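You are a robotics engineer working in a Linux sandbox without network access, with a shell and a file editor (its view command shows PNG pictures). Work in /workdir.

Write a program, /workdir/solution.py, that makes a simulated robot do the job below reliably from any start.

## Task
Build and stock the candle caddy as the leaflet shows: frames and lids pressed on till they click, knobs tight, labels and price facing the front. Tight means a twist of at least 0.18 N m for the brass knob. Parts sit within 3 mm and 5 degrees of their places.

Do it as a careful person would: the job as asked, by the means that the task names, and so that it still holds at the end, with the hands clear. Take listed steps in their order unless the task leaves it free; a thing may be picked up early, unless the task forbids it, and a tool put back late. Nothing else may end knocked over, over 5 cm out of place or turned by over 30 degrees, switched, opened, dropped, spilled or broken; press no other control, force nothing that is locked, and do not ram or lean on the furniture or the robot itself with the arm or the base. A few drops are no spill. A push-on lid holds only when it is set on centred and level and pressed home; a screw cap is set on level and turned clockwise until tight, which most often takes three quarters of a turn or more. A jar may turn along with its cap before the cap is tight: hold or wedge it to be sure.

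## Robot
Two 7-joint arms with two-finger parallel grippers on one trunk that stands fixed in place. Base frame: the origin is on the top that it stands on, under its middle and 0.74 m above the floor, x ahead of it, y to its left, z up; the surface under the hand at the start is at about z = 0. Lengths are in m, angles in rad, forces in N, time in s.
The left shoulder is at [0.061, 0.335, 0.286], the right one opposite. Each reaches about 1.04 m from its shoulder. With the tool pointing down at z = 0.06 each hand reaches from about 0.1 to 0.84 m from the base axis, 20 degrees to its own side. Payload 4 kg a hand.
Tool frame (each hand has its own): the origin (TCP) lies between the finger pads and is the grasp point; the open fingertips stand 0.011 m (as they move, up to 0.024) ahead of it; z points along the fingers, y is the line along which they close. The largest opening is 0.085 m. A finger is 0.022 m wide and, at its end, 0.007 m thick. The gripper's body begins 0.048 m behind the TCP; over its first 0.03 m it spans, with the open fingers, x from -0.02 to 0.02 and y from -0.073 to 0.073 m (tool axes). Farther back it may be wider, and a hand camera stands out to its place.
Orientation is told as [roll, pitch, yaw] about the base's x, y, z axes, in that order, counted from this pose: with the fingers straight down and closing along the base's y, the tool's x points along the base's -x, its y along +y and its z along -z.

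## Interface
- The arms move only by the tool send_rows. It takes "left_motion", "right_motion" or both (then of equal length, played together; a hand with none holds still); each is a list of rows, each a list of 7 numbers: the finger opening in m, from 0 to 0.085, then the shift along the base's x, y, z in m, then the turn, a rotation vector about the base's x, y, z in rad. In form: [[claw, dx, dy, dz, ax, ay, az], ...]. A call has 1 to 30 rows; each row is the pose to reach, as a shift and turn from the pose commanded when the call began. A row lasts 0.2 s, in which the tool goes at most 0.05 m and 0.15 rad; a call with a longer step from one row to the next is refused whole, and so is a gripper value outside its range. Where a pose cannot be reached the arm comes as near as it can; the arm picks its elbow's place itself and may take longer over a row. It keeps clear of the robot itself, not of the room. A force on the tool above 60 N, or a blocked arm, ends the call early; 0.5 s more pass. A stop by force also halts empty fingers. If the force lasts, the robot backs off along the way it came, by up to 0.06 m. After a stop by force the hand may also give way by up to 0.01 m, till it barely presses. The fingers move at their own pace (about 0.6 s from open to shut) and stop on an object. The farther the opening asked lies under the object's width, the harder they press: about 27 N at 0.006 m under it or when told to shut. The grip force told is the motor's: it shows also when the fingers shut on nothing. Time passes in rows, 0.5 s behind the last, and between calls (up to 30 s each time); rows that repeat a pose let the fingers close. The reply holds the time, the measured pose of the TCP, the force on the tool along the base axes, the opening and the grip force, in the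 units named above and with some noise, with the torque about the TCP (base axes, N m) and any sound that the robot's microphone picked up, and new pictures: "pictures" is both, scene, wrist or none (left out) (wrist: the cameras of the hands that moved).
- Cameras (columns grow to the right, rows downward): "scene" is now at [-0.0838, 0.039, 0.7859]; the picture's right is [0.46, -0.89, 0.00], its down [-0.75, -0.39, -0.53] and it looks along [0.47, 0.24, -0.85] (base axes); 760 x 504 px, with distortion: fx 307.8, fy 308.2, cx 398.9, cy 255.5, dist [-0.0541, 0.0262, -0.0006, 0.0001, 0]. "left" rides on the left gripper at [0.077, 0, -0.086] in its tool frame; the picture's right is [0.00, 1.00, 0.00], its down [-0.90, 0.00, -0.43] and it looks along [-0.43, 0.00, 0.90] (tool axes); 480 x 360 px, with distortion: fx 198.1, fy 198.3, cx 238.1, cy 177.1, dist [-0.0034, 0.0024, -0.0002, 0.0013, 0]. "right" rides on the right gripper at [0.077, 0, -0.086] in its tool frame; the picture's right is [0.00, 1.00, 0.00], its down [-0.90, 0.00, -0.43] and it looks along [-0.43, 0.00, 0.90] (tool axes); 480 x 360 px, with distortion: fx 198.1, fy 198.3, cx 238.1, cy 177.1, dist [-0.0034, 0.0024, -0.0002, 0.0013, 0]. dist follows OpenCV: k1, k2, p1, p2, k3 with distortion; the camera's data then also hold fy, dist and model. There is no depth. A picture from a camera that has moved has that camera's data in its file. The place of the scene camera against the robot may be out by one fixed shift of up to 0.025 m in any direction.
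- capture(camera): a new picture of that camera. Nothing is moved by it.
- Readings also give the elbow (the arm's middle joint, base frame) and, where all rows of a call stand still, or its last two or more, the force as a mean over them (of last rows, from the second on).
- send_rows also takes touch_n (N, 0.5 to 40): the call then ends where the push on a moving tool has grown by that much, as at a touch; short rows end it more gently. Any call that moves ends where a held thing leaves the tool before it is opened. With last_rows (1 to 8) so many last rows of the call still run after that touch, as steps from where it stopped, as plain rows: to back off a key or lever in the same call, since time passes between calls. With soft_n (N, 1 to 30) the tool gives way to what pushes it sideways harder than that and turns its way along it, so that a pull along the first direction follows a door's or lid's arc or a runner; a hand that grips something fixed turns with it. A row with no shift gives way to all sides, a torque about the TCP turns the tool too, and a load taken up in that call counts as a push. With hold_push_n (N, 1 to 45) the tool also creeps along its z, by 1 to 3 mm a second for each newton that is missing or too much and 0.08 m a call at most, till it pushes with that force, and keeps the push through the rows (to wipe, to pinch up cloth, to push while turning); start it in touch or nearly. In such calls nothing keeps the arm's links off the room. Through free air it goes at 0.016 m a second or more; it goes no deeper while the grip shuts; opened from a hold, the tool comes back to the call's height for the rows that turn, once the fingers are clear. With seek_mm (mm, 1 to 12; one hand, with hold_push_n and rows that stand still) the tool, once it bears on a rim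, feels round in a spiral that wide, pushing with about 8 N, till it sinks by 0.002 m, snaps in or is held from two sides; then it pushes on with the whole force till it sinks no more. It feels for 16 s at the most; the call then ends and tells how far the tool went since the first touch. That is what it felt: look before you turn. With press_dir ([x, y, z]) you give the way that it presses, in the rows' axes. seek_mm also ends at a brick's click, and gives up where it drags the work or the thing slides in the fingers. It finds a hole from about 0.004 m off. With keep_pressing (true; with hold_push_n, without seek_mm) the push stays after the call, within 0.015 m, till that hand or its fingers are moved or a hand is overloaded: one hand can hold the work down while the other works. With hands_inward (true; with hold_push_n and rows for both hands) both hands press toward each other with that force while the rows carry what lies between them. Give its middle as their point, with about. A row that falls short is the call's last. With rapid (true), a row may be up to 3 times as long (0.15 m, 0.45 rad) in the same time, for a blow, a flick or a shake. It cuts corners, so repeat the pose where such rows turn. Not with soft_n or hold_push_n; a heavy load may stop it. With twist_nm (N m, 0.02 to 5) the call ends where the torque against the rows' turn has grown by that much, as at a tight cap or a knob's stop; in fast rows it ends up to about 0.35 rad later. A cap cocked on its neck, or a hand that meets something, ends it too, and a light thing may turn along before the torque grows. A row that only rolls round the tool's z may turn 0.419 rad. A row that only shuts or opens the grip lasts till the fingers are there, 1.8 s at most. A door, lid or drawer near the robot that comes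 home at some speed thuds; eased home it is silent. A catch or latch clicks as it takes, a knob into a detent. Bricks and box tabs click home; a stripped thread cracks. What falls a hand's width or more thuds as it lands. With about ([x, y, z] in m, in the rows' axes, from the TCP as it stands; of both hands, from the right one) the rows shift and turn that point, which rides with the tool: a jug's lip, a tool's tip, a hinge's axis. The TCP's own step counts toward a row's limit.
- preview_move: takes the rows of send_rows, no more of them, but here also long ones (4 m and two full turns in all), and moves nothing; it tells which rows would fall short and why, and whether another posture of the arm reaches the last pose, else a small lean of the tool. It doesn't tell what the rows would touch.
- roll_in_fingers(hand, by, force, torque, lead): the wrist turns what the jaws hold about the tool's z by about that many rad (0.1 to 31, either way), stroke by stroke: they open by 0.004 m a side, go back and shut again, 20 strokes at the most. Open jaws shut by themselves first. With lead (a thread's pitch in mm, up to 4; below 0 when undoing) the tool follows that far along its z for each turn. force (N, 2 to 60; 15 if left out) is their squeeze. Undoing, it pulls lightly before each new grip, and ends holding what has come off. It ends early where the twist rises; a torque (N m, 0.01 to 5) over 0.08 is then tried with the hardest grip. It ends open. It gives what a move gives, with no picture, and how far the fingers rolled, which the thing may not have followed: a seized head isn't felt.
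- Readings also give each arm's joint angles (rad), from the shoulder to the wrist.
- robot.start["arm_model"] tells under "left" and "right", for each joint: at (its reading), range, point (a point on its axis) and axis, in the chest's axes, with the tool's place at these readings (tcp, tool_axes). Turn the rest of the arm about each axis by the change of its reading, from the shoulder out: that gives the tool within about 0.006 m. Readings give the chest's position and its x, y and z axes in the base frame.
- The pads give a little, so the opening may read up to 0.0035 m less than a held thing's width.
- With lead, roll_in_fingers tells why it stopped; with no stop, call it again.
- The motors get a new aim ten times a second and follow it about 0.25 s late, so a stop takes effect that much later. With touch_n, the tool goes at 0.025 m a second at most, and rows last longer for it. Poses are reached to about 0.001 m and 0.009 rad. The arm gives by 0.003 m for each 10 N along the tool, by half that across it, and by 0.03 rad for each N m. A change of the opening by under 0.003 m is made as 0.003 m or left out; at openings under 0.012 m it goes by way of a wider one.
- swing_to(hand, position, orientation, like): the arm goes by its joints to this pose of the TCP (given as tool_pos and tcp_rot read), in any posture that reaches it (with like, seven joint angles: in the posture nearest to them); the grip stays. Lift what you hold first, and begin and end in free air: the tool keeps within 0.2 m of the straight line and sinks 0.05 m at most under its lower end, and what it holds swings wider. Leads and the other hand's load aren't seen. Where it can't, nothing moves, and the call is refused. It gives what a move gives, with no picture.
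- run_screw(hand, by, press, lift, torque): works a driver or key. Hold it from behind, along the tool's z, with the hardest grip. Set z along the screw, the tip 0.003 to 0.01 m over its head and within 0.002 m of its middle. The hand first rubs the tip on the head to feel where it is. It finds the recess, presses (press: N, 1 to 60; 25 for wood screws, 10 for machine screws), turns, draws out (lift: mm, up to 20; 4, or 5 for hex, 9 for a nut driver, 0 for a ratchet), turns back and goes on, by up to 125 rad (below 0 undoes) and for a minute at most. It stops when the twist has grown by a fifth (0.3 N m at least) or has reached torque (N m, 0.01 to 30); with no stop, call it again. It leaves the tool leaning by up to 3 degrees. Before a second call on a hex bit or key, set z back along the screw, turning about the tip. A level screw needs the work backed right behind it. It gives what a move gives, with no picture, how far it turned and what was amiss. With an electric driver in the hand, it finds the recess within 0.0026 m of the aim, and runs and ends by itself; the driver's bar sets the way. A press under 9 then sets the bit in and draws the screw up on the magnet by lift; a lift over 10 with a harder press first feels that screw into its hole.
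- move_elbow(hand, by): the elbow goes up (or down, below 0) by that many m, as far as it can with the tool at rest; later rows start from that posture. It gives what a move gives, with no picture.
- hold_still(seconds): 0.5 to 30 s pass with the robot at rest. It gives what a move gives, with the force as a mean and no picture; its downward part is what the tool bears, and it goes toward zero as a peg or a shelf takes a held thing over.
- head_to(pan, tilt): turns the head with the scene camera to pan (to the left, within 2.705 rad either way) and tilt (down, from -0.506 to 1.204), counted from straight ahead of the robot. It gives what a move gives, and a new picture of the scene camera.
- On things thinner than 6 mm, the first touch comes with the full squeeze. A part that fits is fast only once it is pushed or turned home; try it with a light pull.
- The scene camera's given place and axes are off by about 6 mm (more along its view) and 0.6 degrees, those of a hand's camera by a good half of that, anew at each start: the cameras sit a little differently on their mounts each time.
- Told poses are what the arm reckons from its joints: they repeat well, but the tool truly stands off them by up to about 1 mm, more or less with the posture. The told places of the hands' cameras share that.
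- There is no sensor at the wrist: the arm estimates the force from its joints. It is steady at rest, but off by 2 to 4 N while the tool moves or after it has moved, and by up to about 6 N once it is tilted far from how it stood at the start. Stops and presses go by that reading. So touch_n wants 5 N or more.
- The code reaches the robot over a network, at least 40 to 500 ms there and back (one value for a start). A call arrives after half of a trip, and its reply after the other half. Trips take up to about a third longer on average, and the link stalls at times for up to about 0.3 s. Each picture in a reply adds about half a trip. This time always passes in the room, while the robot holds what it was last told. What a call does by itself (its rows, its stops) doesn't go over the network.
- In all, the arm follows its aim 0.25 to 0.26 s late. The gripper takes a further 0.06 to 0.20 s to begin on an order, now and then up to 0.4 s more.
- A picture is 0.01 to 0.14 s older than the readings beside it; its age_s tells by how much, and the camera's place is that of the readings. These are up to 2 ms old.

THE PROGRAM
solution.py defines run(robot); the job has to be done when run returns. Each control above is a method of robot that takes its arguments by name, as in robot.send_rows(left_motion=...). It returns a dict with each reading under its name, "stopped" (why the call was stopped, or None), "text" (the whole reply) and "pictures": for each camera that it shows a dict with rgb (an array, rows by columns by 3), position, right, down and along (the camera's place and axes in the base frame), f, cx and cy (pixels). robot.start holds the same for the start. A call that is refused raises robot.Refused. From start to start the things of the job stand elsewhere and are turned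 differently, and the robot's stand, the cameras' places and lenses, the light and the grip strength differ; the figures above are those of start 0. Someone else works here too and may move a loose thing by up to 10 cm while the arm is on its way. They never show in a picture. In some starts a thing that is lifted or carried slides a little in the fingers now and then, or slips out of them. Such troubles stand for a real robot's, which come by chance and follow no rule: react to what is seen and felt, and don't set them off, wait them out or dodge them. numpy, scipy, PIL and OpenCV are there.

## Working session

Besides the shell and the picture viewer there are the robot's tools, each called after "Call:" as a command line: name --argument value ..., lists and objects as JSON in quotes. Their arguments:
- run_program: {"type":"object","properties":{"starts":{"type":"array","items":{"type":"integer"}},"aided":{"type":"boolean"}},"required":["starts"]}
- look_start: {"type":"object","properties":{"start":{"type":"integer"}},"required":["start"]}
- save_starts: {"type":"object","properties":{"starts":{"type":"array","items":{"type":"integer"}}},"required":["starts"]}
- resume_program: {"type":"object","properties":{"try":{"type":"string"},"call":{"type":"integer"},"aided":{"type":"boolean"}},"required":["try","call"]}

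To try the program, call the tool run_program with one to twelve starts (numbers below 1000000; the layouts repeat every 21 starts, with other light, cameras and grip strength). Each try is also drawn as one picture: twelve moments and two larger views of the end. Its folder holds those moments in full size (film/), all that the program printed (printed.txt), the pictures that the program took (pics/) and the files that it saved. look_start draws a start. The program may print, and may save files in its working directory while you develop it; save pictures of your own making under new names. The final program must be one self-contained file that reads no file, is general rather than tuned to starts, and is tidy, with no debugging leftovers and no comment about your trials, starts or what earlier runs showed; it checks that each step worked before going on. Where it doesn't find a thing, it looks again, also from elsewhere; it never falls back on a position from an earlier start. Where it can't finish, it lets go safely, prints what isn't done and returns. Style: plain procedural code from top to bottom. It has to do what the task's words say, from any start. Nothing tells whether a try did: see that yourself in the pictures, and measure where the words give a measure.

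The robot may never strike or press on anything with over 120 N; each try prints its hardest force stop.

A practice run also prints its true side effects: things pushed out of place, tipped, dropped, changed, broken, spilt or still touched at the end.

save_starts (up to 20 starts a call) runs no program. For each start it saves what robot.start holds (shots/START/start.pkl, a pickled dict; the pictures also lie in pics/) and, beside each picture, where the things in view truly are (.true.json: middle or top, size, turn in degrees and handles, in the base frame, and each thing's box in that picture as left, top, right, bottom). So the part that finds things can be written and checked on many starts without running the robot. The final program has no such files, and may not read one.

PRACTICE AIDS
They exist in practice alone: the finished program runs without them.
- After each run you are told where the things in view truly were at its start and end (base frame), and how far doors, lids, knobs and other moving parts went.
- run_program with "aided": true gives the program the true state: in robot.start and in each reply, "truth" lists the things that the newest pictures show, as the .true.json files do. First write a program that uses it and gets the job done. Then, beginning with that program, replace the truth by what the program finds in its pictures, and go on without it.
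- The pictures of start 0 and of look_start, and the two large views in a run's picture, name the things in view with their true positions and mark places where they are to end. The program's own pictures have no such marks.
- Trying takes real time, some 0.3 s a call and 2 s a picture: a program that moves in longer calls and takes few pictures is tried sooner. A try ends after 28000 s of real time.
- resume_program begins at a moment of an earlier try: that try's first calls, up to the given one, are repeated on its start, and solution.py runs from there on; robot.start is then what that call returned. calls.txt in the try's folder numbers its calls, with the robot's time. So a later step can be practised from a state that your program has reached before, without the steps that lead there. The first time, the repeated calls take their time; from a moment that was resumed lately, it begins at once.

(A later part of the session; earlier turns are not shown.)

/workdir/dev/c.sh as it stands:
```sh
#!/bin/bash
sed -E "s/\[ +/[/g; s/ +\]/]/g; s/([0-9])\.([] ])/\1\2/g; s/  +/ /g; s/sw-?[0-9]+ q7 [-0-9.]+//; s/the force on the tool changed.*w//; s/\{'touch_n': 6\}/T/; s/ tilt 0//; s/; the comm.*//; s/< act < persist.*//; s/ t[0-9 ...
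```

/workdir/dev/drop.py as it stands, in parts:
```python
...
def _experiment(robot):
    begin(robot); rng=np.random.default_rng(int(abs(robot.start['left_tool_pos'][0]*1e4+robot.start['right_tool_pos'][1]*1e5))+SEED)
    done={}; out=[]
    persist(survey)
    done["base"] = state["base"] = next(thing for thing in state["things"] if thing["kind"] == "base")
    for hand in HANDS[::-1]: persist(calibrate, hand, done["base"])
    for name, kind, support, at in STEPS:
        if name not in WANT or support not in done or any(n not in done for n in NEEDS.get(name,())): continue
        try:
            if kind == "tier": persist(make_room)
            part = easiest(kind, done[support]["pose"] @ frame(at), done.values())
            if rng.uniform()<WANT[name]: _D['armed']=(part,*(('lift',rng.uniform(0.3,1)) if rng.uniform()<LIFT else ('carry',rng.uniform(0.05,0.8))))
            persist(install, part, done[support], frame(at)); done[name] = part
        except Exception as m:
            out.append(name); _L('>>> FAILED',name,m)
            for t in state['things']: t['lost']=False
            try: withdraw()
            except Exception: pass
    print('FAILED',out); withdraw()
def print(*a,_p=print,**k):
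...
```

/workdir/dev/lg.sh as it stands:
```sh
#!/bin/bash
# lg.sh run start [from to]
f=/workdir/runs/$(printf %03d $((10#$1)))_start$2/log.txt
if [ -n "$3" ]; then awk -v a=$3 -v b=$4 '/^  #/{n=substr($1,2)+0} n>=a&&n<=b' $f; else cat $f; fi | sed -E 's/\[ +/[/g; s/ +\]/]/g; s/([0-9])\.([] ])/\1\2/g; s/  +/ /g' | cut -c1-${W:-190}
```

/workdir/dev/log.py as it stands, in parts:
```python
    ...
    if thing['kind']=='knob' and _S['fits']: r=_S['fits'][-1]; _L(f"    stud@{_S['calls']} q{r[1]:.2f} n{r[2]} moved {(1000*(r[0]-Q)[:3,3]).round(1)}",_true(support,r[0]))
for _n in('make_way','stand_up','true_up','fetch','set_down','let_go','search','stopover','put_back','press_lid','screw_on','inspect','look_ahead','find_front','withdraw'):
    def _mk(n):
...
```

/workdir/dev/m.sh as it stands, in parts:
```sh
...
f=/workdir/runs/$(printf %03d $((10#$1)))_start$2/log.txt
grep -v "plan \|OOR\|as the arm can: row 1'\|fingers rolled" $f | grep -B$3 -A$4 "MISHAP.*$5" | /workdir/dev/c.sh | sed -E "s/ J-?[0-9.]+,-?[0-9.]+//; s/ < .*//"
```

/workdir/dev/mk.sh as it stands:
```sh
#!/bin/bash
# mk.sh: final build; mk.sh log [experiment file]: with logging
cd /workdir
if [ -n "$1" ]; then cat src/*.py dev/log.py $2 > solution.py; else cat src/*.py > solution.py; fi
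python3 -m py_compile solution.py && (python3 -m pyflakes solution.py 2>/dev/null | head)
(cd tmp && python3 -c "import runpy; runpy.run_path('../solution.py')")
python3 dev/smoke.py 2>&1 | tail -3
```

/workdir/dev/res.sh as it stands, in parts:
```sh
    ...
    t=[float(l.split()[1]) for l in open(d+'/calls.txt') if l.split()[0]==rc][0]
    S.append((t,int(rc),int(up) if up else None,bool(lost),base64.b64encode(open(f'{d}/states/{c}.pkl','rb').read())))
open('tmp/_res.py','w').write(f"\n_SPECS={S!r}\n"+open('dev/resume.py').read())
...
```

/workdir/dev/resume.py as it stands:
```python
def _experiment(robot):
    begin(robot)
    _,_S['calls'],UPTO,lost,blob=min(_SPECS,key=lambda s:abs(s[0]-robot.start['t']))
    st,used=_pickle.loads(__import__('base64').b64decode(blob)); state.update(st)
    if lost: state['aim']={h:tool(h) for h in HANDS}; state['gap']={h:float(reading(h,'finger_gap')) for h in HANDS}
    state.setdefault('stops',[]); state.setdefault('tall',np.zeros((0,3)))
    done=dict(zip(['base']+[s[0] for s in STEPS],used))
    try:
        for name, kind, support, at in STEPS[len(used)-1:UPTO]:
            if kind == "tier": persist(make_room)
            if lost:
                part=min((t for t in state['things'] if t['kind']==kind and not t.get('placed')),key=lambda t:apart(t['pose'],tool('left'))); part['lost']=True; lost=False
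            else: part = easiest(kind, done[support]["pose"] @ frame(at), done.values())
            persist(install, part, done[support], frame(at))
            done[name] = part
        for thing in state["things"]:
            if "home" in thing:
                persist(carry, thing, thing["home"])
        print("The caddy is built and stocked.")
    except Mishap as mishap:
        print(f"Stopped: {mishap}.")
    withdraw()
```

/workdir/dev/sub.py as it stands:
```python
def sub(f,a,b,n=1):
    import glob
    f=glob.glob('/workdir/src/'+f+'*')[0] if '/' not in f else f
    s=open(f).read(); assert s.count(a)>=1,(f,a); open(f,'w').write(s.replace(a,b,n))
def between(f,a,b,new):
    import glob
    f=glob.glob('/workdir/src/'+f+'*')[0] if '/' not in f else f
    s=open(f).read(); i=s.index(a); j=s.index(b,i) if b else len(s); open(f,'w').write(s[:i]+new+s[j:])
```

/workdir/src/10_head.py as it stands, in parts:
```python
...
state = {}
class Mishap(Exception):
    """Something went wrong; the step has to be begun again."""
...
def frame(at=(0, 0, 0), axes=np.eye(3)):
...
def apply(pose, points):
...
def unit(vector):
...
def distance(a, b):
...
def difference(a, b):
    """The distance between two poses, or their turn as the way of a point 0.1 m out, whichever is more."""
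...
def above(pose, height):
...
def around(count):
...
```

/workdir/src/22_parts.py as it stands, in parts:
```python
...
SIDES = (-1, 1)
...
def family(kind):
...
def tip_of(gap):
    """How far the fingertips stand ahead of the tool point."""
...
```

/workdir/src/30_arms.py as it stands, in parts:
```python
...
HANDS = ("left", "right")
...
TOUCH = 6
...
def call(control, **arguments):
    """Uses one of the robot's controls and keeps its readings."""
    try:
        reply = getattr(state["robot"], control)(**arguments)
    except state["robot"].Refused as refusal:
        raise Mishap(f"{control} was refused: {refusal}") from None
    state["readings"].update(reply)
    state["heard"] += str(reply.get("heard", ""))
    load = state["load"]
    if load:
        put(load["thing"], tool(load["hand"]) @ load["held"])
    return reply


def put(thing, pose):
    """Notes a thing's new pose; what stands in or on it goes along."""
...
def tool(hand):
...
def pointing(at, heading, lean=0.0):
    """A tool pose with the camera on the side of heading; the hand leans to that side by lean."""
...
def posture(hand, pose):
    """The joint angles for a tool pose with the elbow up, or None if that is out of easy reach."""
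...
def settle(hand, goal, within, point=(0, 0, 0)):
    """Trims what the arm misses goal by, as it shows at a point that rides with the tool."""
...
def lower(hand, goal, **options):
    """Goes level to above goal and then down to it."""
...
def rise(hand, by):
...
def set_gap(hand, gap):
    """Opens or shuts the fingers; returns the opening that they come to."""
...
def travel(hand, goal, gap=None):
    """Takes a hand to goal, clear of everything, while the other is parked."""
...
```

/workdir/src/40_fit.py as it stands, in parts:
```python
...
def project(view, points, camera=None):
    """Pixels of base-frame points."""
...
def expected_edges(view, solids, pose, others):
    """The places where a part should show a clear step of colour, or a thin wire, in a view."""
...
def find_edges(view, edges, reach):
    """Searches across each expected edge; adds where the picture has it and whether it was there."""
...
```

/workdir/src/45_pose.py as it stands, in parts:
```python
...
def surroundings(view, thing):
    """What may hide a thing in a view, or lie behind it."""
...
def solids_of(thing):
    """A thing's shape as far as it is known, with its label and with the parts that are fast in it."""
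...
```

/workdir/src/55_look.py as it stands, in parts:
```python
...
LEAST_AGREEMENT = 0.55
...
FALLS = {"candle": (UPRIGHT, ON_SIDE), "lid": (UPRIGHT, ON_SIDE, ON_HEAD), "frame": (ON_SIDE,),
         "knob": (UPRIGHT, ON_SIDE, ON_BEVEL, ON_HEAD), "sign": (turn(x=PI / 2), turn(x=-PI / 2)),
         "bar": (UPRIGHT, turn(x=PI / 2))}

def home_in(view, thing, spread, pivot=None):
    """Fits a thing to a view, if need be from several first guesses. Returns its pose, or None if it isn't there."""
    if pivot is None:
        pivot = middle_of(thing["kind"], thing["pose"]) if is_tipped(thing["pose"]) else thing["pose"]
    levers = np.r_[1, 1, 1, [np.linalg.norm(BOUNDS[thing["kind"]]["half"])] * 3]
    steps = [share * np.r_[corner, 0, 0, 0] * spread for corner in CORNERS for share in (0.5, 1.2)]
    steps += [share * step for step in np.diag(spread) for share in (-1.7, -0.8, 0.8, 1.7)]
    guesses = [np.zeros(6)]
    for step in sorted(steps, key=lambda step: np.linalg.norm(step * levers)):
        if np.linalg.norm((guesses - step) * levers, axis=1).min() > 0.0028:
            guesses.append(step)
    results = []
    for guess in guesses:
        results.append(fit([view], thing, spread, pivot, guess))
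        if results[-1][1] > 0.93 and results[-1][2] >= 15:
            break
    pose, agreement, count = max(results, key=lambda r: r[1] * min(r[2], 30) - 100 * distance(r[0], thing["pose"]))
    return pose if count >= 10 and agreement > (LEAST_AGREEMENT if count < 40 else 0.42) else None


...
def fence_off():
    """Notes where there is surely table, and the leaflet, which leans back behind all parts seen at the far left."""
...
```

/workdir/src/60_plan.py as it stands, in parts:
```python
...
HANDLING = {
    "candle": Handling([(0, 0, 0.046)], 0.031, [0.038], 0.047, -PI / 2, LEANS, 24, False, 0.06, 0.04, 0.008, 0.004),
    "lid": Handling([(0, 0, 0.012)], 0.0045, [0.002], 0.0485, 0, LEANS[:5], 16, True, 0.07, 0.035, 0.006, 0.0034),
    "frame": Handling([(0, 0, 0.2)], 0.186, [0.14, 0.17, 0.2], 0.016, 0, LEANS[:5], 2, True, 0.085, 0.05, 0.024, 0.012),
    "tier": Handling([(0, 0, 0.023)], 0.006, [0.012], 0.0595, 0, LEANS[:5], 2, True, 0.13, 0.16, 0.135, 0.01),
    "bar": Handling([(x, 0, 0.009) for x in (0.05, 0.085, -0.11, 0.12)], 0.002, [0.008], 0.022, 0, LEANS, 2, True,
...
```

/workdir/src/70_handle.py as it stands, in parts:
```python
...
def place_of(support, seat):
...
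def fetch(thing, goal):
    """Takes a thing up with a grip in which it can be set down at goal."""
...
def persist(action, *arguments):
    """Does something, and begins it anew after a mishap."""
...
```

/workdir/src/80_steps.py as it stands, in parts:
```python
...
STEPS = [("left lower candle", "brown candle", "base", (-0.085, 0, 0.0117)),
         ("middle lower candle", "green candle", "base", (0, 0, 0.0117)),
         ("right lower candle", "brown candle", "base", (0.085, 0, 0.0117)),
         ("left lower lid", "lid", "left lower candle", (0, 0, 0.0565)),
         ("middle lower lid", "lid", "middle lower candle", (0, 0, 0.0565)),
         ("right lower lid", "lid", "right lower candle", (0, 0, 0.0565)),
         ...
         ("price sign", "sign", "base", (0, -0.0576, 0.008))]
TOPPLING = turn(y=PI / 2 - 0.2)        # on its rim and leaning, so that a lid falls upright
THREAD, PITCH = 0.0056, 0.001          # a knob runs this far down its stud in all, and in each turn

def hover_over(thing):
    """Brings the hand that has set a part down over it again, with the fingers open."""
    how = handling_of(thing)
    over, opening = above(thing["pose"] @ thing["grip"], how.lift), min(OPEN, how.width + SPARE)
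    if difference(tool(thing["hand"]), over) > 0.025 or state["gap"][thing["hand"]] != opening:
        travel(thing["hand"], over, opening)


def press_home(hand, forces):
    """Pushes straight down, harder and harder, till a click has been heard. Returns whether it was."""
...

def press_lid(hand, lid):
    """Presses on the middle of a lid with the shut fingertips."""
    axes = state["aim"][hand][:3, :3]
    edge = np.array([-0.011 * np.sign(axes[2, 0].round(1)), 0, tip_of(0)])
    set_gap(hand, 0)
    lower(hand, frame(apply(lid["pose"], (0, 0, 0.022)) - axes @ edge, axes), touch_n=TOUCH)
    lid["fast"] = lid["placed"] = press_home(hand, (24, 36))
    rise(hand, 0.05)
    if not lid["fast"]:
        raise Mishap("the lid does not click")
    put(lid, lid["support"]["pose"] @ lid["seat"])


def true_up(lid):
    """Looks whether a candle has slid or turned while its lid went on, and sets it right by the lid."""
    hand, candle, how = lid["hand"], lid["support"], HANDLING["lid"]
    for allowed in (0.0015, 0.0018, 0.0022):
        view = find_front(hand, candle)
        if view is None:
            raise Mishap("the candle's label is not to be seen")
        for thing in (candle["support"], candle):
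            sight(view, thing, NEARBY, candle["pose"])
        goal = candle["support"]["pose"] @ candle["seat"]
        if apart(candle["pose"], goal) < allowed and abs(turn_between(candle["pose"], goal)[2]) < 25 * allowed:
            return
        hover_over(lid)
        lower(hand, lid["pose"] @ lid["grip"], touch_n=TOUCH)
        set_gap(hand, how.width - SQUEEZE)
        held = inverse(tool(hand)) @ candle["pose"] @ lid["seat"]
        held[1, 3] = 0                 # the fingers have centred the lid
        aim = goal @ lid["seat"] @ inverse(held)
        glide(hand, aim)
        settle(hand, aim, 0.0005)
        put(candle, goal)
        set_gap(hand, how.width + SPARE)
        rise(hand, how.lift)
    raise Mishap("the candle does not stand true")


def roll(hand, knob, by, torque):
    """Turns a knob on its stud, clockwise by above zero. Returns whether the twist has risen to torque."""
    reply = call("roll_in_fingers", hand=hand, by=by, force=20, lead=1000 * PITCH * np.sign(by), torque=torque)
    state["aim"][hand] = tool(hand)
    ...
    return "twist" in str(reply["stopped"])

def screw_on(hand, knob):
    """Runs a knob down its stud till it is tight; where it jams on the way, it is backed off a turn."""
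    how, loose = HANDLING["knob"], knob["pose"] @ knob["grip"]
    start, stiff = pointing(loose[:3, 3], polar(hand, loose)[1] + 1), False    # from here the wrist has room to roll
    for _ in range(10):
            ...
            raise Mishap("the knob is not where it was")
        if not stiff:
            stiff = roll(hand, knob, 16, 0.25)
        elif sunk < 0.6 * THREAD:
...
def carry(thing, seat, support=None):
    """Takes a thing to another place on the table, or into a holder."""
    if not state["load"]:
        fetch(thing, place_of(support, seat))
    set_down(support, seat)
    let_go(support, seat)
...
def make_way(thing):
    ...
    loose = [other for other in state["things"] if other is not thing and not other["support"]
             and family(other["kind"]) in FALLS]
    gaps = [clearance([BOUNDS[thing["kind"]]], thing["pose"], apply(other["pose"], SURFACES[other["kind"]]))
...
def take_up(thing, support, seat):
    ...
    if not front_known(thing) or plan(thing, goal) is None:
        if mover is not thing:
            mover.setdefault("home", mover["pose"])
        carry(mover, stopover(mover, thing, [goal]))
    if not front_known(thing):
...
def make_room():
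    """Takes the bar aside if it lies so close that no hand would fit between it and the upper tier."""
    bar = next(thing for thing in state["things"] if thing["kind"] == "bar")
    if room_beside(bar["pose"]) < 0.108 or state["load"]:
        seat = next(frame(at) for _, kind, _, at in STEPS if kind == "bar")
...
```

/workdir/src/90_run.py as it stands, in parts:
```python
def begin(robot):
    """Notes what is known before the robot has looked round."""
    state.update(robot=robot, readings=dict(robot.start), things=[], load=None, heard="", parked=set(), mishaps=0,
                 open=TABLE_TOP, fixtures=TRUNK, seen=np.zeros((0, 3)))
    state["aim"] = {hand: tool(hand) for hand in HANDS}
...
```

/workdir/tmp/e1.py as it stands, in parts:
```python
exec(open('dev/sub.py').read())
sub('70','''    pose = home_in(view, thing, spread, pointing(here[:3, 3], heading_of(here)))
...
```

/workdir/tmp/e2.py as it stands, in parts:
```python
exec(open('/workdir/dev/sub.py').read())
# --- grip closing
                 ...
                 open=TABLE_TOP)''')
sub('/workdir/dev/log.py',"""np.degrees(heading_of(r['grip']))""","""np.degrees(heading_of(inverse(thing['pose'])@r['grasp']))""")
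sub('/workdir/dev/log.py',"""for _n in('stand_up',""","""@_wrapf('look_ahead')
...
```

View /workdir/tmp/o.png

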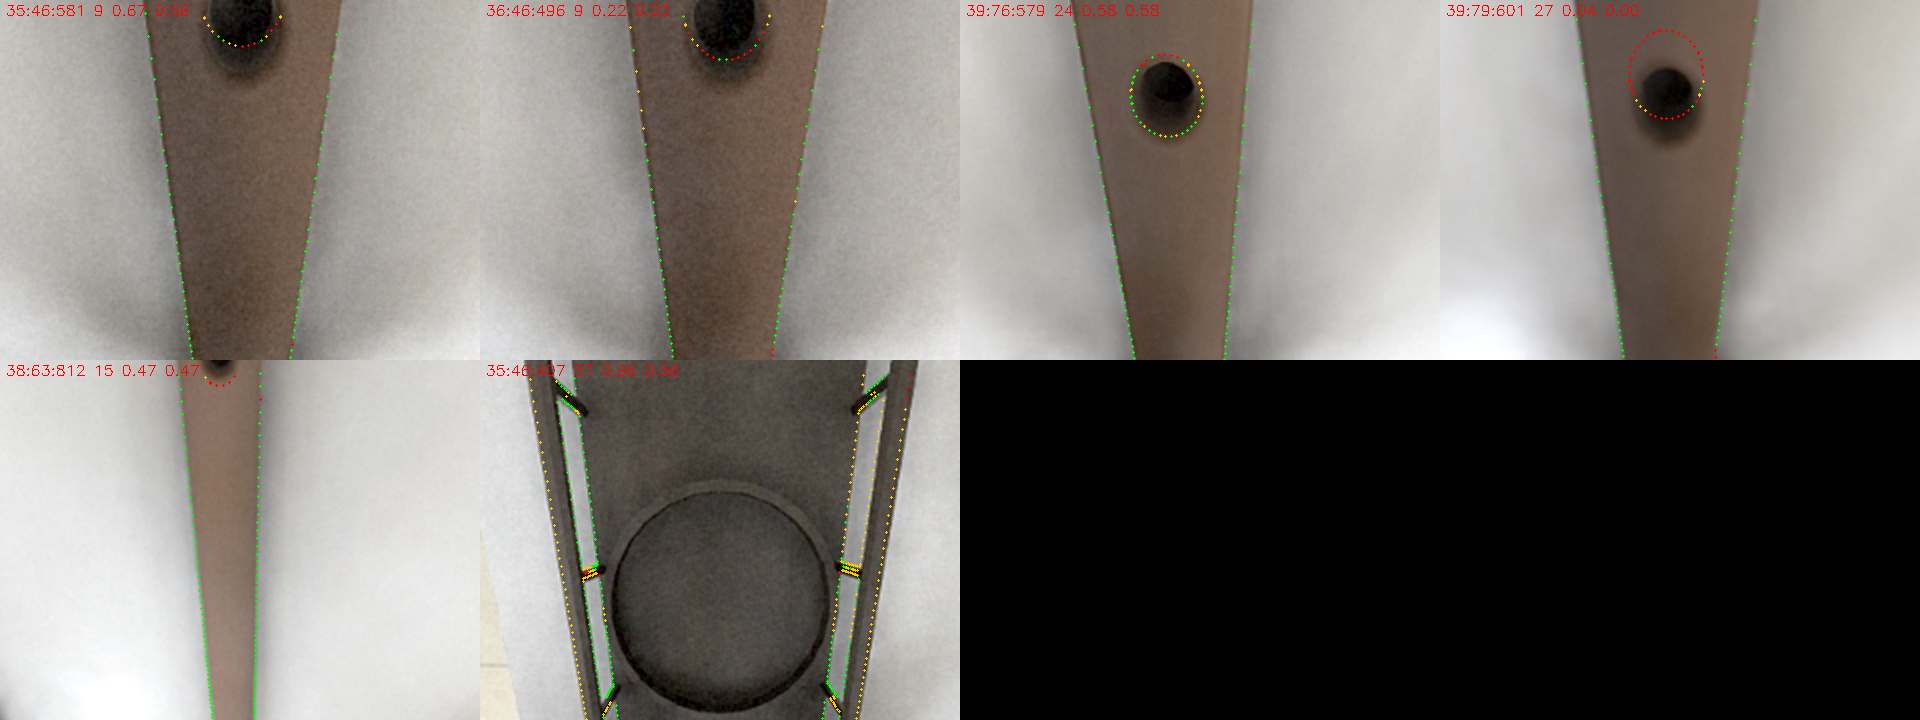

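```bash
cd /workdir; cp -r src bak/src_0545; cat > tmp/ed1.py <<'EOF'
exec(open('dev/sub.py').read())
sub('30','''    state["heard"] += str(reply.get("heard", ""))
''','''    heard = str(reply.get("heard", ""))
    state["heard"] += heard
    state["clicks"] += heard.count("snap") - heard.count("pop")
''')
sub('90','heard="", parked=set(), mishaps=0,\n                 open','heard="", clicks=0, parked=set(),\n                 mishaps=0, open')
sub('55','''def home_in(view''','''def fits_lengthwise(view, thing, pose):
    """Whether a view shows the edges across a long part; its sides alone fit however far it has slid along."""
    edges = find_edges(view, expected_edges(view, solids_of(thing), pose, surroundings(view, thing)), 2)
    along = unit(project(view, apply(pose, edges["points"] + (0.001, 0, 0))) - edges["pixels"])
    across = np.abs((along * edges["normal"]).sum(1)) > 0.7
    return edges["found"][across].sum() >= 0.5 * across.sum()


def home_in(view''')
sub('55','''    return pose if count >= 10 and agreement > (LEAST_AGREEMENT if count < 40 else 0.42) else None
''','''    if count < 10 or agreement < (LEAST_AGREEMENT if count < 40 else 0.42):
        return None
    may_slide = thing["kind"] in ("bar", "tier") and pose[2, 3] < 0.02
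    return None if may_slide and not fits_lengthwise(view, thing, pose) else pose
''')
between('80','def press_lid','def true_up','''def press_on(hand, point):
    """Presses with the shut fingertips on a point below them. Returns whether a click has been heard."""
    axes = state["aim"][hand][:3, :3]
    edge = np.array([-0.011 * np.sign(axes[2, 0].round(1)), 0, tip_of(0)])
    set_gap(hand, 0)
    lower(hand, above(frame(point - axes @ edge, axes), 0.005), touch_n=TOUCH)
    clicked = press_home(hand, (24, 36))
    rise(hand, 0.05)
    return clicked


def press_lid(hand, lid):
    lid["fast"] = lid["placed"] = press_on(hand, apply(lid["pose"], (0, 0, 0.017)))
    if not lid["fast"]:
        raise Mishap("the lid does not click")
    put(lid, lid["support"]["pose"] @ lid["seat"])


def press_frames():
    """Presses on the ends of the bar if a frame has popped out of its sockets. Returns whether all clicks hold."""
    ends = apply(part_of("bar")["pose"], [(0.1 * side, 0, 0.016) for side in SIDES])
    for end in 2 * sorted(ends, key=lambda end: min(distance(frame(end), tool(hand)) for hand in HANDS)):
        if state["clicks"] < CLICKS:
            ways = [(hand, pointing(end + (0, 0, 0.08), heading)) for hand in HANDS for heading in around(12)]
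            hand, pose = min((way for way in ways if posture(*way) is not None),
                             key=lambda way: difference(tool(way[0]), way[1]))
            travel(hand, pose)
            state["heard"] = ""
            press_on(hand, end)
    return state["clicks"] >= CLICKS


''')
sub('80','''TOPPLING =''','''CLICKS = sum(kind in ("lid", "frame") for _, kind, _, _ in STEPS)
TOPPLING =''')
sub('80','''def hover_over(''','''def part_of(kind):
    return next(thing for thing in state["things"] if thing["kind"] == kind)


def hover_over(''')
sub('80','''    bar = next(thing for thing in state["things"] if thing["kind"] == "bar")
''','''    bar = part_of("bar")
''')
sub('90','''next(thing for thing in state["things"] if thing["kind"] == "base")''','part_of("base")')
sub('80','''    how, loose = HANDLING["knob"], knob["pose"] @ knob["grip"]
''','''    how, loose = HANDLING["knob"], above(knob["pose"], knob["grip"][2, 3]) @ frame(axes=knob["grip"][:3, :3])
''')
sub('80','''        if not stiff:
            stiff = roll''','''        settle(hand, above(start, -sunk), 0.0005)
        if not stiff:
            stiff = roll''')
sub('80','''        rise(hand, how.lift)
        if knob["fast"]:''','''        rise(hand, how.lift)
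        press_frames()
        if knob["fast"]:''')
sub('80','''    if not state["load"]:
        fetch(thing, place_of(support, seat))
''','''    if thing["kind"] == "stand":
        thing.setdefault("home", thing["pose"])
    if not state["load"]:
        fetch(thing, place_of(support, seat))
''')
sub('80','''        if mover is not thing:
            mover.setdefault("home", mover["pose"])
''','')
sub('80','''             and family(other["kind"]) in FALLS]''','''             and family(other["kind"]) in (*FALLS, "stand")]''')
sub('90','''        for thing in state["things"]:
            if "home" in thing:
                persist(carry, thing, thing["home"])
        print("The caddy is built and stocked.")
''','''        if "home" in part_of("stand"):
            persist(carry, part_of("stand"), part_of("stand")["home"])
        print("The caddy is built and stocked." if persist(press_frames) else "Not done: a frame has not clicked back.")
''')
EOF
python3 tmp/ed1.py
python3 - <<'EOF'
exec(open('/workdir/dev/sub.py').read())
f='/workdir/dev/resume.py'
sub(f,"    state.setdefault('stops',[])","    state['clicks']=st.get('clicks',_CLICKS0 if '_CLICKS0' in globals() else sum(t['kind'] in('lid','frame') for t in used))\n    if not len(state['seen']): fence_off()\n    state.setdefault('stops',[])")
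sub(f,'''        print("The caddy is built and stocked.")''','''        print("The caddy is built and stocked.",persist(press_frames))''')
sub('/workdir/dev/log.py',"for _n in('make_way',","for _n in('press_on','make_way',")
EOF
cat dev/drop.py | head -60; ls runs/040_start94/states runs/040_start89/states runs/039_start85/states runs/039_start82/states
```

```text
# ---- practice only: lets go of each part once, to try the recoveries
_D={'rng':None,'armed':None}
@_wrapf('follow')
def _fo(inner,hand,poses,gap=None,slack=0.02,**o):
    a=_D['armed']; load=state['load']; callers=[f.name for f in _tb.extract_stack()]
    if a and load and load['thing'] is a[0] and (('fetch' in callers and 'rise' in callers) if a[1]=='lift' else ('set_down' in callers and 'travel' in callers)):
        _D['armed']=None; n=max(1,int(round(a[2]*len(poses))))
        if a[1]=='lift': poses=line(state['aim'][hand],above(state['aim'][hand],a[2]*(poses[-1][2,3]-state['aim'][hand][2,3])),0.02); n=len(poses)
        inner(hand,poses[:n],gap,slack,**o)
        g=state['gap'][hand]; state['load']=None; _L('>>> DROP',load['thing']['kind'],a[1],round(a[2],2),_pp(load['thing']['pose']))
        inner(hand,[state['aim'][hand]],min(OPEN,load['width']+0.006)); call('hold_still',seconds=0.5); inner(hand,[state['aim'][hand]],g); state['load']=load
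        if not holding(): raise Mishap(f"the {load['thing']['kind']} has slipped out")
        _L('>>> still held'); return False
    return inner(hand,poses,gap,slack,**o)
def _experiment(robot):
    begin(robot); rng=np.random.default_rng(int(abs(robot.start['left_tool_pos'][0]*1e4+robot.start['right_tool_pos'][1]*1e5))+SEED)
    done={}; out=[]
    persist(survey)
    done["base"] = state["base"] = next(thing for thing in state["things"] if thing["kind"] == "base")
    for hand in HANDS[::-1]: persist(calibrate, hand, done["base"])
    for name, kind, support, at in STEPS:
        if name not in WANT or support not in done or any(n not in done for n in NEEDS.get(name,())): continue
        try:
            if kind == "tier": persist(make_room)
            part = easiest(kind, done[support]["pose"] @ frame(at), done.values())
            if rng.uniform()<WANT[name]: _D['armed']=(part,*(('lift',rng.uniform(0.3,1)) if rng.uniform()<LIFT else ('carry',rng.uniform(0.05,0.8))))
            persist(install, part, done[support], frame(at)); done[name] = part
        except Exception as m:
            out.append(name); _L('>>> FAILED',name,m)
            for t in state['things']: t['lost']=False
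            try: withdraw()
            except Exception: pass
    print('FAILED',out); withdraw()
def print(*a,_p=print,**k):
    if not str(a[:1]).startswith("('Trying"): _p(*a,**k)
import warnings; warnings.simplefilter('ignore')
NEEDS={'upper tier':('left frame','right frame'),'handle bar':('left frame','right frame'),'left knob':('handle bar',),'right knob':('handle bar',)}
runs/039_start82/states:
104.pkl
1109.pkl
1197.pkl
132.pkl
156.pkl
180.pkl
239.pkl
266.pkl
284.pkl
302.pkl
328.pkl
349.pkl
376.pkl
401.pkl
439.pkl
467.pkl
78.pkl

runs/039_start85/states:
113.pkl
138.pkl
192.pkl
218.pkl
245.pkl
304.pkl
322.pkl
341.pkl
380.pkl
408.pkl
430.pkl
524.pkl
609.pkl
639.pkl
728.pkl
85.pkl
899.pkl

runs/040_start89/states:
139.pkl
197.pkl
253.pkl
291.pkl
316.pkl
343.pkl
361.pkl
379.pkl
403.pkl
424.pkl
487.pkl
548.pkl
587.pkl
759.pkl
80.pkl

runs/040_start94/states:
130.pkl
1339.pkl
197.pkl
221.pkl
245.pkl
296.pkl
320.pkl
337.pkl
386.pkl
406.pkl
431.pkl
461.pkl
490.pkl
520.pkl
607.pkl
706.pkl
76.pkl
```

```bash
cd /workdir; python3 - <<'EOF'
exec(open('/workdir/dev/sub.py').read())
sub('/workdir/dev/res.sh',"    S.append((t,int(rc),","    H=''.join(l.split('HEARD')[1] for l in open(d+'/log.txt') if 'HEARD' in l and int(l.split()[0][1:])<=int(rc))\n    S.append((t,H.count('snap')-H.count('pop'),int(rc),")
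f='/workdir/dev/resume.py'
sub(f,"_,_S['calls'],UPTO","_,clicks,_S['calls'],UPTO")
between(f,"    state['clicks']=","    if not len","    state['clicks']=clicks\n")
EOF
dev/res.sh 40:94:706 40:89:587 40:94:520 39:85:899
```

```text
Trying again: the left hand fell short
smoke ok
```

Call:
resume_program --try "040_start94" --call 706 --aided true

```text
start 94: the program ran to its end; ended at 1705 s after 89 calls; force stops 0; side effects: none; picture: runs/041_start94/film.png
truly, at the start (base frame, m): caddy base middle [0.297, 0.232, 0.018], turned 80.0 degrees; upper tier middle [0.449, 0.277, 0.014], turned 92.0 degrees; wooden handle bar middle [0.161, 0.358, 0.008], turned -88.0 degrees; small brown candle middle [0.342, 0.488, 0.031], turned 136.0 degrees; small green candle middle [0.315, 0.57, 0.031], turned 59.0 degrees; small brown candle middle [0.356, 0.686, 0.031], turned 116.0 degrees; small green candle middle [0.262, 0.451, 0.031], turned 62.0 degrees; small brown candle middle [0.232, 0.581, 0.031], turned 143.0 degrees; chalk price sign middle [0.477, 0.678, 0.023], turned 59.0 degrees; end frame middle [0.248, -0.095, 0.131], turned 119.0 degrees; brass knob middle [0.463, 0.481, 0.012], turned -115.0 degrees; end frame middle [0.204, -0.016, 0.131], turned 119.0 degrees; brass knob middle [0.493, 0.576, 0.012], turned 119.0 degrees; small candle lid middle [0.457, 0.056, 0.009], turned 77.0 degrees; small candle lid middle [0.427, -0.045, 0.009], turned 98.0 degrees; small candle lid middle [0.445, -0.192, 0.009], turned 86.0 degrees
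truly, at the end (base frame, m): caddy base middle [0.297, 0.232, 0.018], turned 80.0 degrees; upper tier middle [0.292, 0.235, 0.142], turned 80.0 degrees; wooden handle bar middle [0.29, 0.235, 0.242], turned -99.0 degrees; small brown candle middle [0.276, 0.15, 0.043], turned 81.0 degrees; small green candle middle [0.283, 0.186, 0.162], turned 80.0 degrees; small brown candle middle [0.3, 0.285, 0.162], turned 80.0 degrees; small green candle middle [0.291, 0.233, 0.043], turned 81.0 degrees; small brown candle middle [0.305, 0.317, 0.043], turned 81.0 degrees; chalk price sign middle [0.347, 0.223, 0.025], turned 81.0 degrees; end frame middle [0.314, 0.377, 0.137], turned -100.0 degrees; brass knob middle [0.266, 0.091, 0.262], turned -149.0 degrees; end frame middle [0.266, 0.091, 0.137], turned 81.0 degrees; brass knob middle [0.314, 0.377, 0.262], turned -137.0 degrees; small candle lid middle [0.291, 0.233, 0.077], turned 96.0 degrees; small candle lid middle [0.305, 0.317, 0.077], turned 157.0 degrees; small candle lid middle [0.3, 0.285, 0.196], turned 119.0 degrees
The caddy is built and stocked. True
```

```bash
cd /workdir; dev/lg.sh 41 94 720 775 | sed -E "s/\{'by': ([0-9]+).*\}/\1/; s/roll_in_fingers/ROLL/; s/J-?[0-9.]+,-?[0-9.]+//; s/its thread and is still held//" | dev/c.sh | grep -v TEXT | head -70
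```

```text
 #720 l 5 T p[492.5 575.6 27.8] F[-1 -0 1] gap41.2  
 #721 l 1 p[492.5 575.5 27.7] F[-1 -0 1] gap25.6  
 fit@723 knob q0.94 n33 x1 moved [-0.6 -0 0] [-0 -0 -0] at [492.4 576 0] ERR -0.6 -0.0 0.0 yaw 0.0
 #724 l 4 p[492.5 575.7 97.9] F[-1 -1 0] gap25.6  
 - set_down
 #725 l 21 p[420.3 422 319] F[-1 -1 0] gap25.6  
 #726 l 7 p[313.2 376.4 318.3] F[-1 -1 0] gap25.6  
 fit@728 knob HELD q0.94 n30 x4 moved [-0.1 0.6 -1.2] [-9 -7 -0] at [314.1 375.6 291.9] ERR 0.1 -0.4 0.9 yaw 0.0
 #729 l 3 T p[313.7 376.5 293.6] F[-1 -1 0] gap25.6  
 #730 l 1 p[314.5 376.6 292.6] F[-1 -1 0] gap25.6  
 #731 l 14 T p[314.2 376.5 283.6] F[-1 -0 1] gap25.6  STOP  HEARD pop
 #732 l ROLL 3 p[314.3 376.4 283.1] F[-1 -1 -1] gap38.4  HEARD snap
 #733 l 1 p[314.2 376.4 283.1] F[-1 -1 -1] gap41.2  
 - let_go
 #734 l 1 p[314.2 376.4 283.1] F[-1 -1 -1] gap41.2  
 #735 l 4 p[314.4 375.8 353.1] F[-0 -1 1] gap41.2  
 - screw_on
 #736 l 21 p[314.4 376.1 352.9] F[-2 -1 1] gap41.2  
 #737 l 9 p[314.5 375.7 352.7] F[-1 -1 1] gap41.2  
 #738 l 5 T p[314.2 375.8 282.3] F[-1 0 1] gap41.2  
 #739 l ROLL 16 p[314 377 279.9] F[-1 -1 0] gap38.9  
 #740 l 1 p[314 376.9 279.9] F[-1 -1 0] gap42.0  
 #741 l 4 p[313 376.9 350.4] F[-1 -0 -0] gap42.0  
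 #742 l 5 p[307.5 331 330.5] F[-2 -1 1] gap42.0  
 - press_on
 #743 l 1 p[307.4 331.1 330.5] F[-2 -1 1] gap0.0  
 #744 l 4 T p[307.6 331.2 280.1] F[-1 -0 2] gap0.0  
 #745 l 10 {'hold_push_n': 24} p[307.5 331.2 273.9] F[-6 -0 24] gap0.0  
 #746 l 10 {'hold_push_n': 36} p[307.6 331.2 273.9] F[-9 -0 36] gap0.0  
 #747 l 3 p[307.1 331.2 310.1] F[-2 -0 1] gap0.0  
 #748 l 21 p[310.6 233.3 330.4] F[-1 -0 1] gap0.0  
 #749 l 20 p[273.6 134.7 330.1] F[-1 -0 0] gap0.0  
 - press_on
 #750 l 1 p[273.7 134.8 330.3] F[-0 -0 0] gap0.0  
 #751 l 4 T p[274.1 134.4 279.4] F[-1 1 0] gap0.0  
 #752 l 10 {'hold_push_n': 24} p[275.6 133.9 274] F[-4 3 24] gap0.0  HEARD snap
 #753 l 3 p[273.6 134.9 314.9] F[-0 -1 0] gap0.0  
 #754 l 9 p[313.8 375.6 352.4] F[-1 -1 1] gap41.6  
 #755 l 5 T p[314.3 375.6 279.2] F[-1 -1 2] gap41.6  
 #756 l ROLL 16 p[314.4 377.1 277.2] F[-1 -1 1] gap38.4  
 #757 l 1 p[314.3 377 277.1] F[-1 -1 1] gap41.2  
 #758 l 4 p[314.3 377.6 347.3] F[-1 -1 -0] gap41.2  
 #759 l 21 p[314 376.1 352.8] F[-1 -1 1] gap41.2  
 #760 l 9 p[314 375.6 353.1] F[-2 -1 2] gap41.2  
 #761 l 5 T p[313.8 375.8 277.6] F[-0 -1 1] gap41.2  
 #762 l 1 p[314 375.6 277.7] F[-1 -1 1] gap41.2  
 #763 l ROLL 16 p[314.3 376.1 277.2] F[-0 -0 1] gap38.9  STOP the twist at the wrist rose
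 #764 l 1 p[314.3 376.1 277.2] F[-0 -0 1] gap42.0  
 #765 l 4 p[313.9 376.7 348.1] F[-1 0 1] gap42.0  
 #766 l 20 p[314.4 375.7 353] F[-1 -2 2] gap42.0  
 #767 l 5 T p[314 376.3 277.3] F[-1 -0 2] gap42.0  
 #768 l 1 p[314 376.2 277.3] F[-1 -0 2] gap42.0  
 #769 l ROLL 2 p[313.3 375.5 277.4] F[-1 -1 2] gap38.0  STOP the twist at the wrist rose
 #770 l 1 p[313.3 375.6 277.4] F[-1 -1 2] gap42.0  
 #771 l 4 p[312.9 375.2 347.7] F[0 -2 -0] gap42.0  
== install sign call 771 real 1652 cpu 2
 - find_front
 #772 l 7 p[442.8 521.9 346.8] F[-1 -0 1] gap42.0  
 #773 l 7 p[491.4 671.1 269.1] F[-1 0 1] gap42.0  
 #774 l 3 p[492.4 671.4 151.6] F[-0 -1 1] gap42.0  
 fit@776 sign q0.88 n97 x19 moved [-0.4 -0.8 -0] [0 -0 -1] at [476.4 676.9 6] ERR -0.6 -1.1 -0.0 yaw 0.4
 front@776 True turned 0.0 off camera 8 ERR -0.6 -1.1 -0.0 yaw 0.4
 plan sign [0.476 0.677] left e1.25 head -90 lean 0.3 0.1s
 - fetch
 plan sign [0.476 0.677] left e1.25 head -90 lean 0.3 0.1s
```

Call:
resume_program --try "040_start89" --call 587 --aided true

```text
start 89: the program ran to its end; ended at 1766 s after 224 calls; force stops 0; side effects: none; picture: runs/042_start89/film.png
truly, at the start (base frame, m): caddy base middle [0.389, 0.217, 0.018], turned 100.0 degrees; upper tier middle [0.543, 0.264, 0.014], turned 89.0 degrees; wooden handle bar middle [0.212, 0.377, 0.008], turned 81.0 degrees; small brown candle middle [0.446, 0.468, 0.031], turned 122.0 degrees; small green candle middle [0.424, 0.551, 0.031], turned 35.0 degrees; small brown candle middle [0.458, 0.66, 0.031], turned 179.0 degrees; small green candle middle [0.323, 0.476, 0.031], turned 147.0 degrees; small brown candle middle [0.303, 0.567, 0.031], turned -72.0 degrees; chalk price sign middle [0.563, 0.663,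 0.023], turned 64.0 degrees; end frame middle [0.25, -0.143, 0.131], turned 78.0 degrees; brass knob middle [0.574, 0.48, 0.012], turned 71.0 degrees; end frame middle [0.268, -0.055, 0.131], turned 78.0 degrees; brass knob middle [0.58, 0.563, 0.012], turned 98.0 degrees; small candle lid middle [0.532, 0.029, 0.009], turned 85.0 degrees; small candle lid middle [0.572, -0.061, 0.009], turned -93.0 degrees; small candle lid middle [0.445, -0.191, 0.009], turned 85.0 degrees
truly, at the end (base frame, m): caddy base middle [0.389, 0.217, 0.018], turned 100.0 degrees; upper tier middle [0.383, 0.215, 0.142], turned 100.0 degrees; wooden handle bar middle [0.383, 0.215, 0.242], turned 100.0 degrees; small brown candle middle [0.397, 0.132, 0.043], turned 100.0 degrees; small green candle middle [0.392, 0.165, 0.162], turned 100.0 degrees; small brown candle middle [0.373, 0.264, 0.162], turned 100.0 degrees; small green candle middle [0.383, 0.215, 0.043], turned 100.0 degrees; small brown candle middle [0.368, 0.3, 0.043], turned 99.0 degrees; chalk price sign middle [0.439, 0.225, 0.025], turned 100.0 degrees; end frame middle [0.357, 0.358, 0.137], turned 100.0 degrees; brass knob middle [0.408, 0.073, 0.262], turned -5.0 degrees; end frame middle [0.408, 0.073, 0.137], turned 100.0 degrees; brass knob middle [0.357, 0.358, 0.262], turned -157.0 degrees; small candle lid middle [0.383, 0.215, 0.077], turned 96.0 degrees; small candle lid middle [0.392, 0.165, 0.196], turned -83.0 degrees; small candle lid middle [0.373, 0.264, 0.196], turned 118.0 degrees
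Trying again: the fingers have missed the bar
Trying again: the bar is not where it was
The caddy is built and stocked. True
```

```bash
cd /workdir; cat src/20_solids.py; cat src/*.py > tmp/all.py; awk 'length>120{print FILENAME":"FNR": "length}' src/*.py; python3 -m pyflakes tmp/all.py; python3 - <<'EOF'
import re,ast
s=open('/workdir/tmp/all.py').read()
names=set(re.findall(r'^def (\w+)',s,re.M))|set(re.findall(r'\b[A-Z][A-Z_]{2,}\b',s))
print([n for n in names if len(re.findall(r'\b'+n+r'\b',s))<2])
keys=set(re.findall(r'"([a-z ]+)"',s)); print([k for k in keys if len(re.findall(r'"'+k+r'"|\b'+k+'=',s))<2])
EOF
grep -n "shares\|owner" src/*.py
```

```text
# ---------------------------------------------------------------- shapes of the parts

# Colours as shares of the table's colour. Nothing is measured against "unknown".
PAINTS = {"table": (1.0, 1.0, 1.0), "iron": (0.29, 0.28, 0.27), "hole": (0.08, 0.08, 0.08),
          "oak": (0.88, 0.72, 0.48), "walnut": (0.52, 0.35, 0.28), "brass": (0.72, 0.52, 0.1),
          "brown": (0.33, 0.22, 0.13), "green": (0.24, 0.32, 0.23), "wax": (0.6, 0.55, 0.45),
          "label": (0.92, 0.9, 0.84), "steel": (0.6, 0.6, 0.6), "slate": (0.17, 0.17, 0.17),
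          "unknown": (0.0, 0.0, 0.0)}
PAINT_INDEX = {name: i for i, name in enumerate(PAINTS)}
COLOURS = np.array(list(PAINTS.values()))


def block(x, y, z, paint):
    """A box given by its three ranges."""
    ranges = np.array([x, y, z], float)
    return {"pose": frame(ranges.mean(1)), "half": np.abs(ranges[:, 1] - ranges[:, 0]) / 2,
            "round": False, "bore": 0.0, "paint": PAINT_INDEX[paint]}


def rod(a, b, radius, paint, bore=0.0):
    """A cylinder from a to b, a tube if it has a bore."""
    a, b = np.array(a, float), np.array(b, float)
    z = unit(b - a)
    x = unit(np.cross((0, 1, 0) if abs(z[1]) < 0.9 else (1, 0, 0), z))
    return {"pose": frame((a + b) / 2, np.column_stack([x, np.cross(z, x), z])),
            "half": np.array([radius, radius, np.linalg.norm(b - a) / 2]),
            "round": True, "bore": bore, "paint": PAINT_INDEX[paint]}


def disc(x, y, z, radius, paint, bore=0.0):
    return rod((x, y, z[0]), (x, y, z[1]), radius, paint, bore)


src/22_parts.py:81: 122
src/30_arms.py:84: 121
src/45_pose.py:55: 124
src/50_find.py:48: 121
src/50_find.py:101: 122
src/55_look.py:132: 121
src/55_look.py:148: 127
src/55_look.py:179: 121
src/55_look.py:222: 121
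src/55_look.py:225: 124
src/55_look.py:237: 123
src/55_look.py:242: 125
src/90_run.py:51: 125
['BORDER_CONSTANT', 'BORDER_REPLICATE', 'INTER_CUBIC']
['elbow', 'right upper lid', 'the stud is not where it was', 'twist', 'right lower lid', 'price sign', 'handle bar', 'the frame does not click', 'the knob does not come tight', 'middle lower lid', 'owner', 'fingers rolled', 'pictures', 'left upper lid', 'the knob is not where it was', 'fy', 'floor', 'the candle does not stand true', 'along', 'left knob', ' in options and ', 'the lid does not click', 'capture', 'down', 'spots lowest middles width heading leans directions even lift hover entry depth', 'left lower lid', 'pop', 'cx', 'right knob', 'some parts are not to be seen', 'f', 'cy', 'shares']
src/20_solids.py:3:# Colours as shares of the table's colour. Nothing is measured against "unknown".
src/40_fit.py:77:    """Points on a solid's edges (in shares of its half sizes), their directions, and a wire's half width."""
src/40_fit.py:122:        shares, directions, wire = edges_of(solid, apply(inverse(pose @ solid["pose"]), eye), focal)
src/40_fit.py:123:        parts.append((apply(solid["pose"], shares * solid["half"]), directions @ solid["pose"][:3, :3].T, wire,
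src/40_fit.py:124:                      shares, np.full(len(wire), index)))
src/40_fit.py:125:    points, directions, wire, shares, owner = (np.concatenate(column) for column in zip(*parts))
src/40_fit.py:142:    own = np.array([solid["paint"] for solid in solids])[owner[keep]]
src/40_fit.py:154:            "contrast": contrast[clean], "shares": shares[keep], "owner": owner[keep]}
python3.13: No module named pyflakes
```

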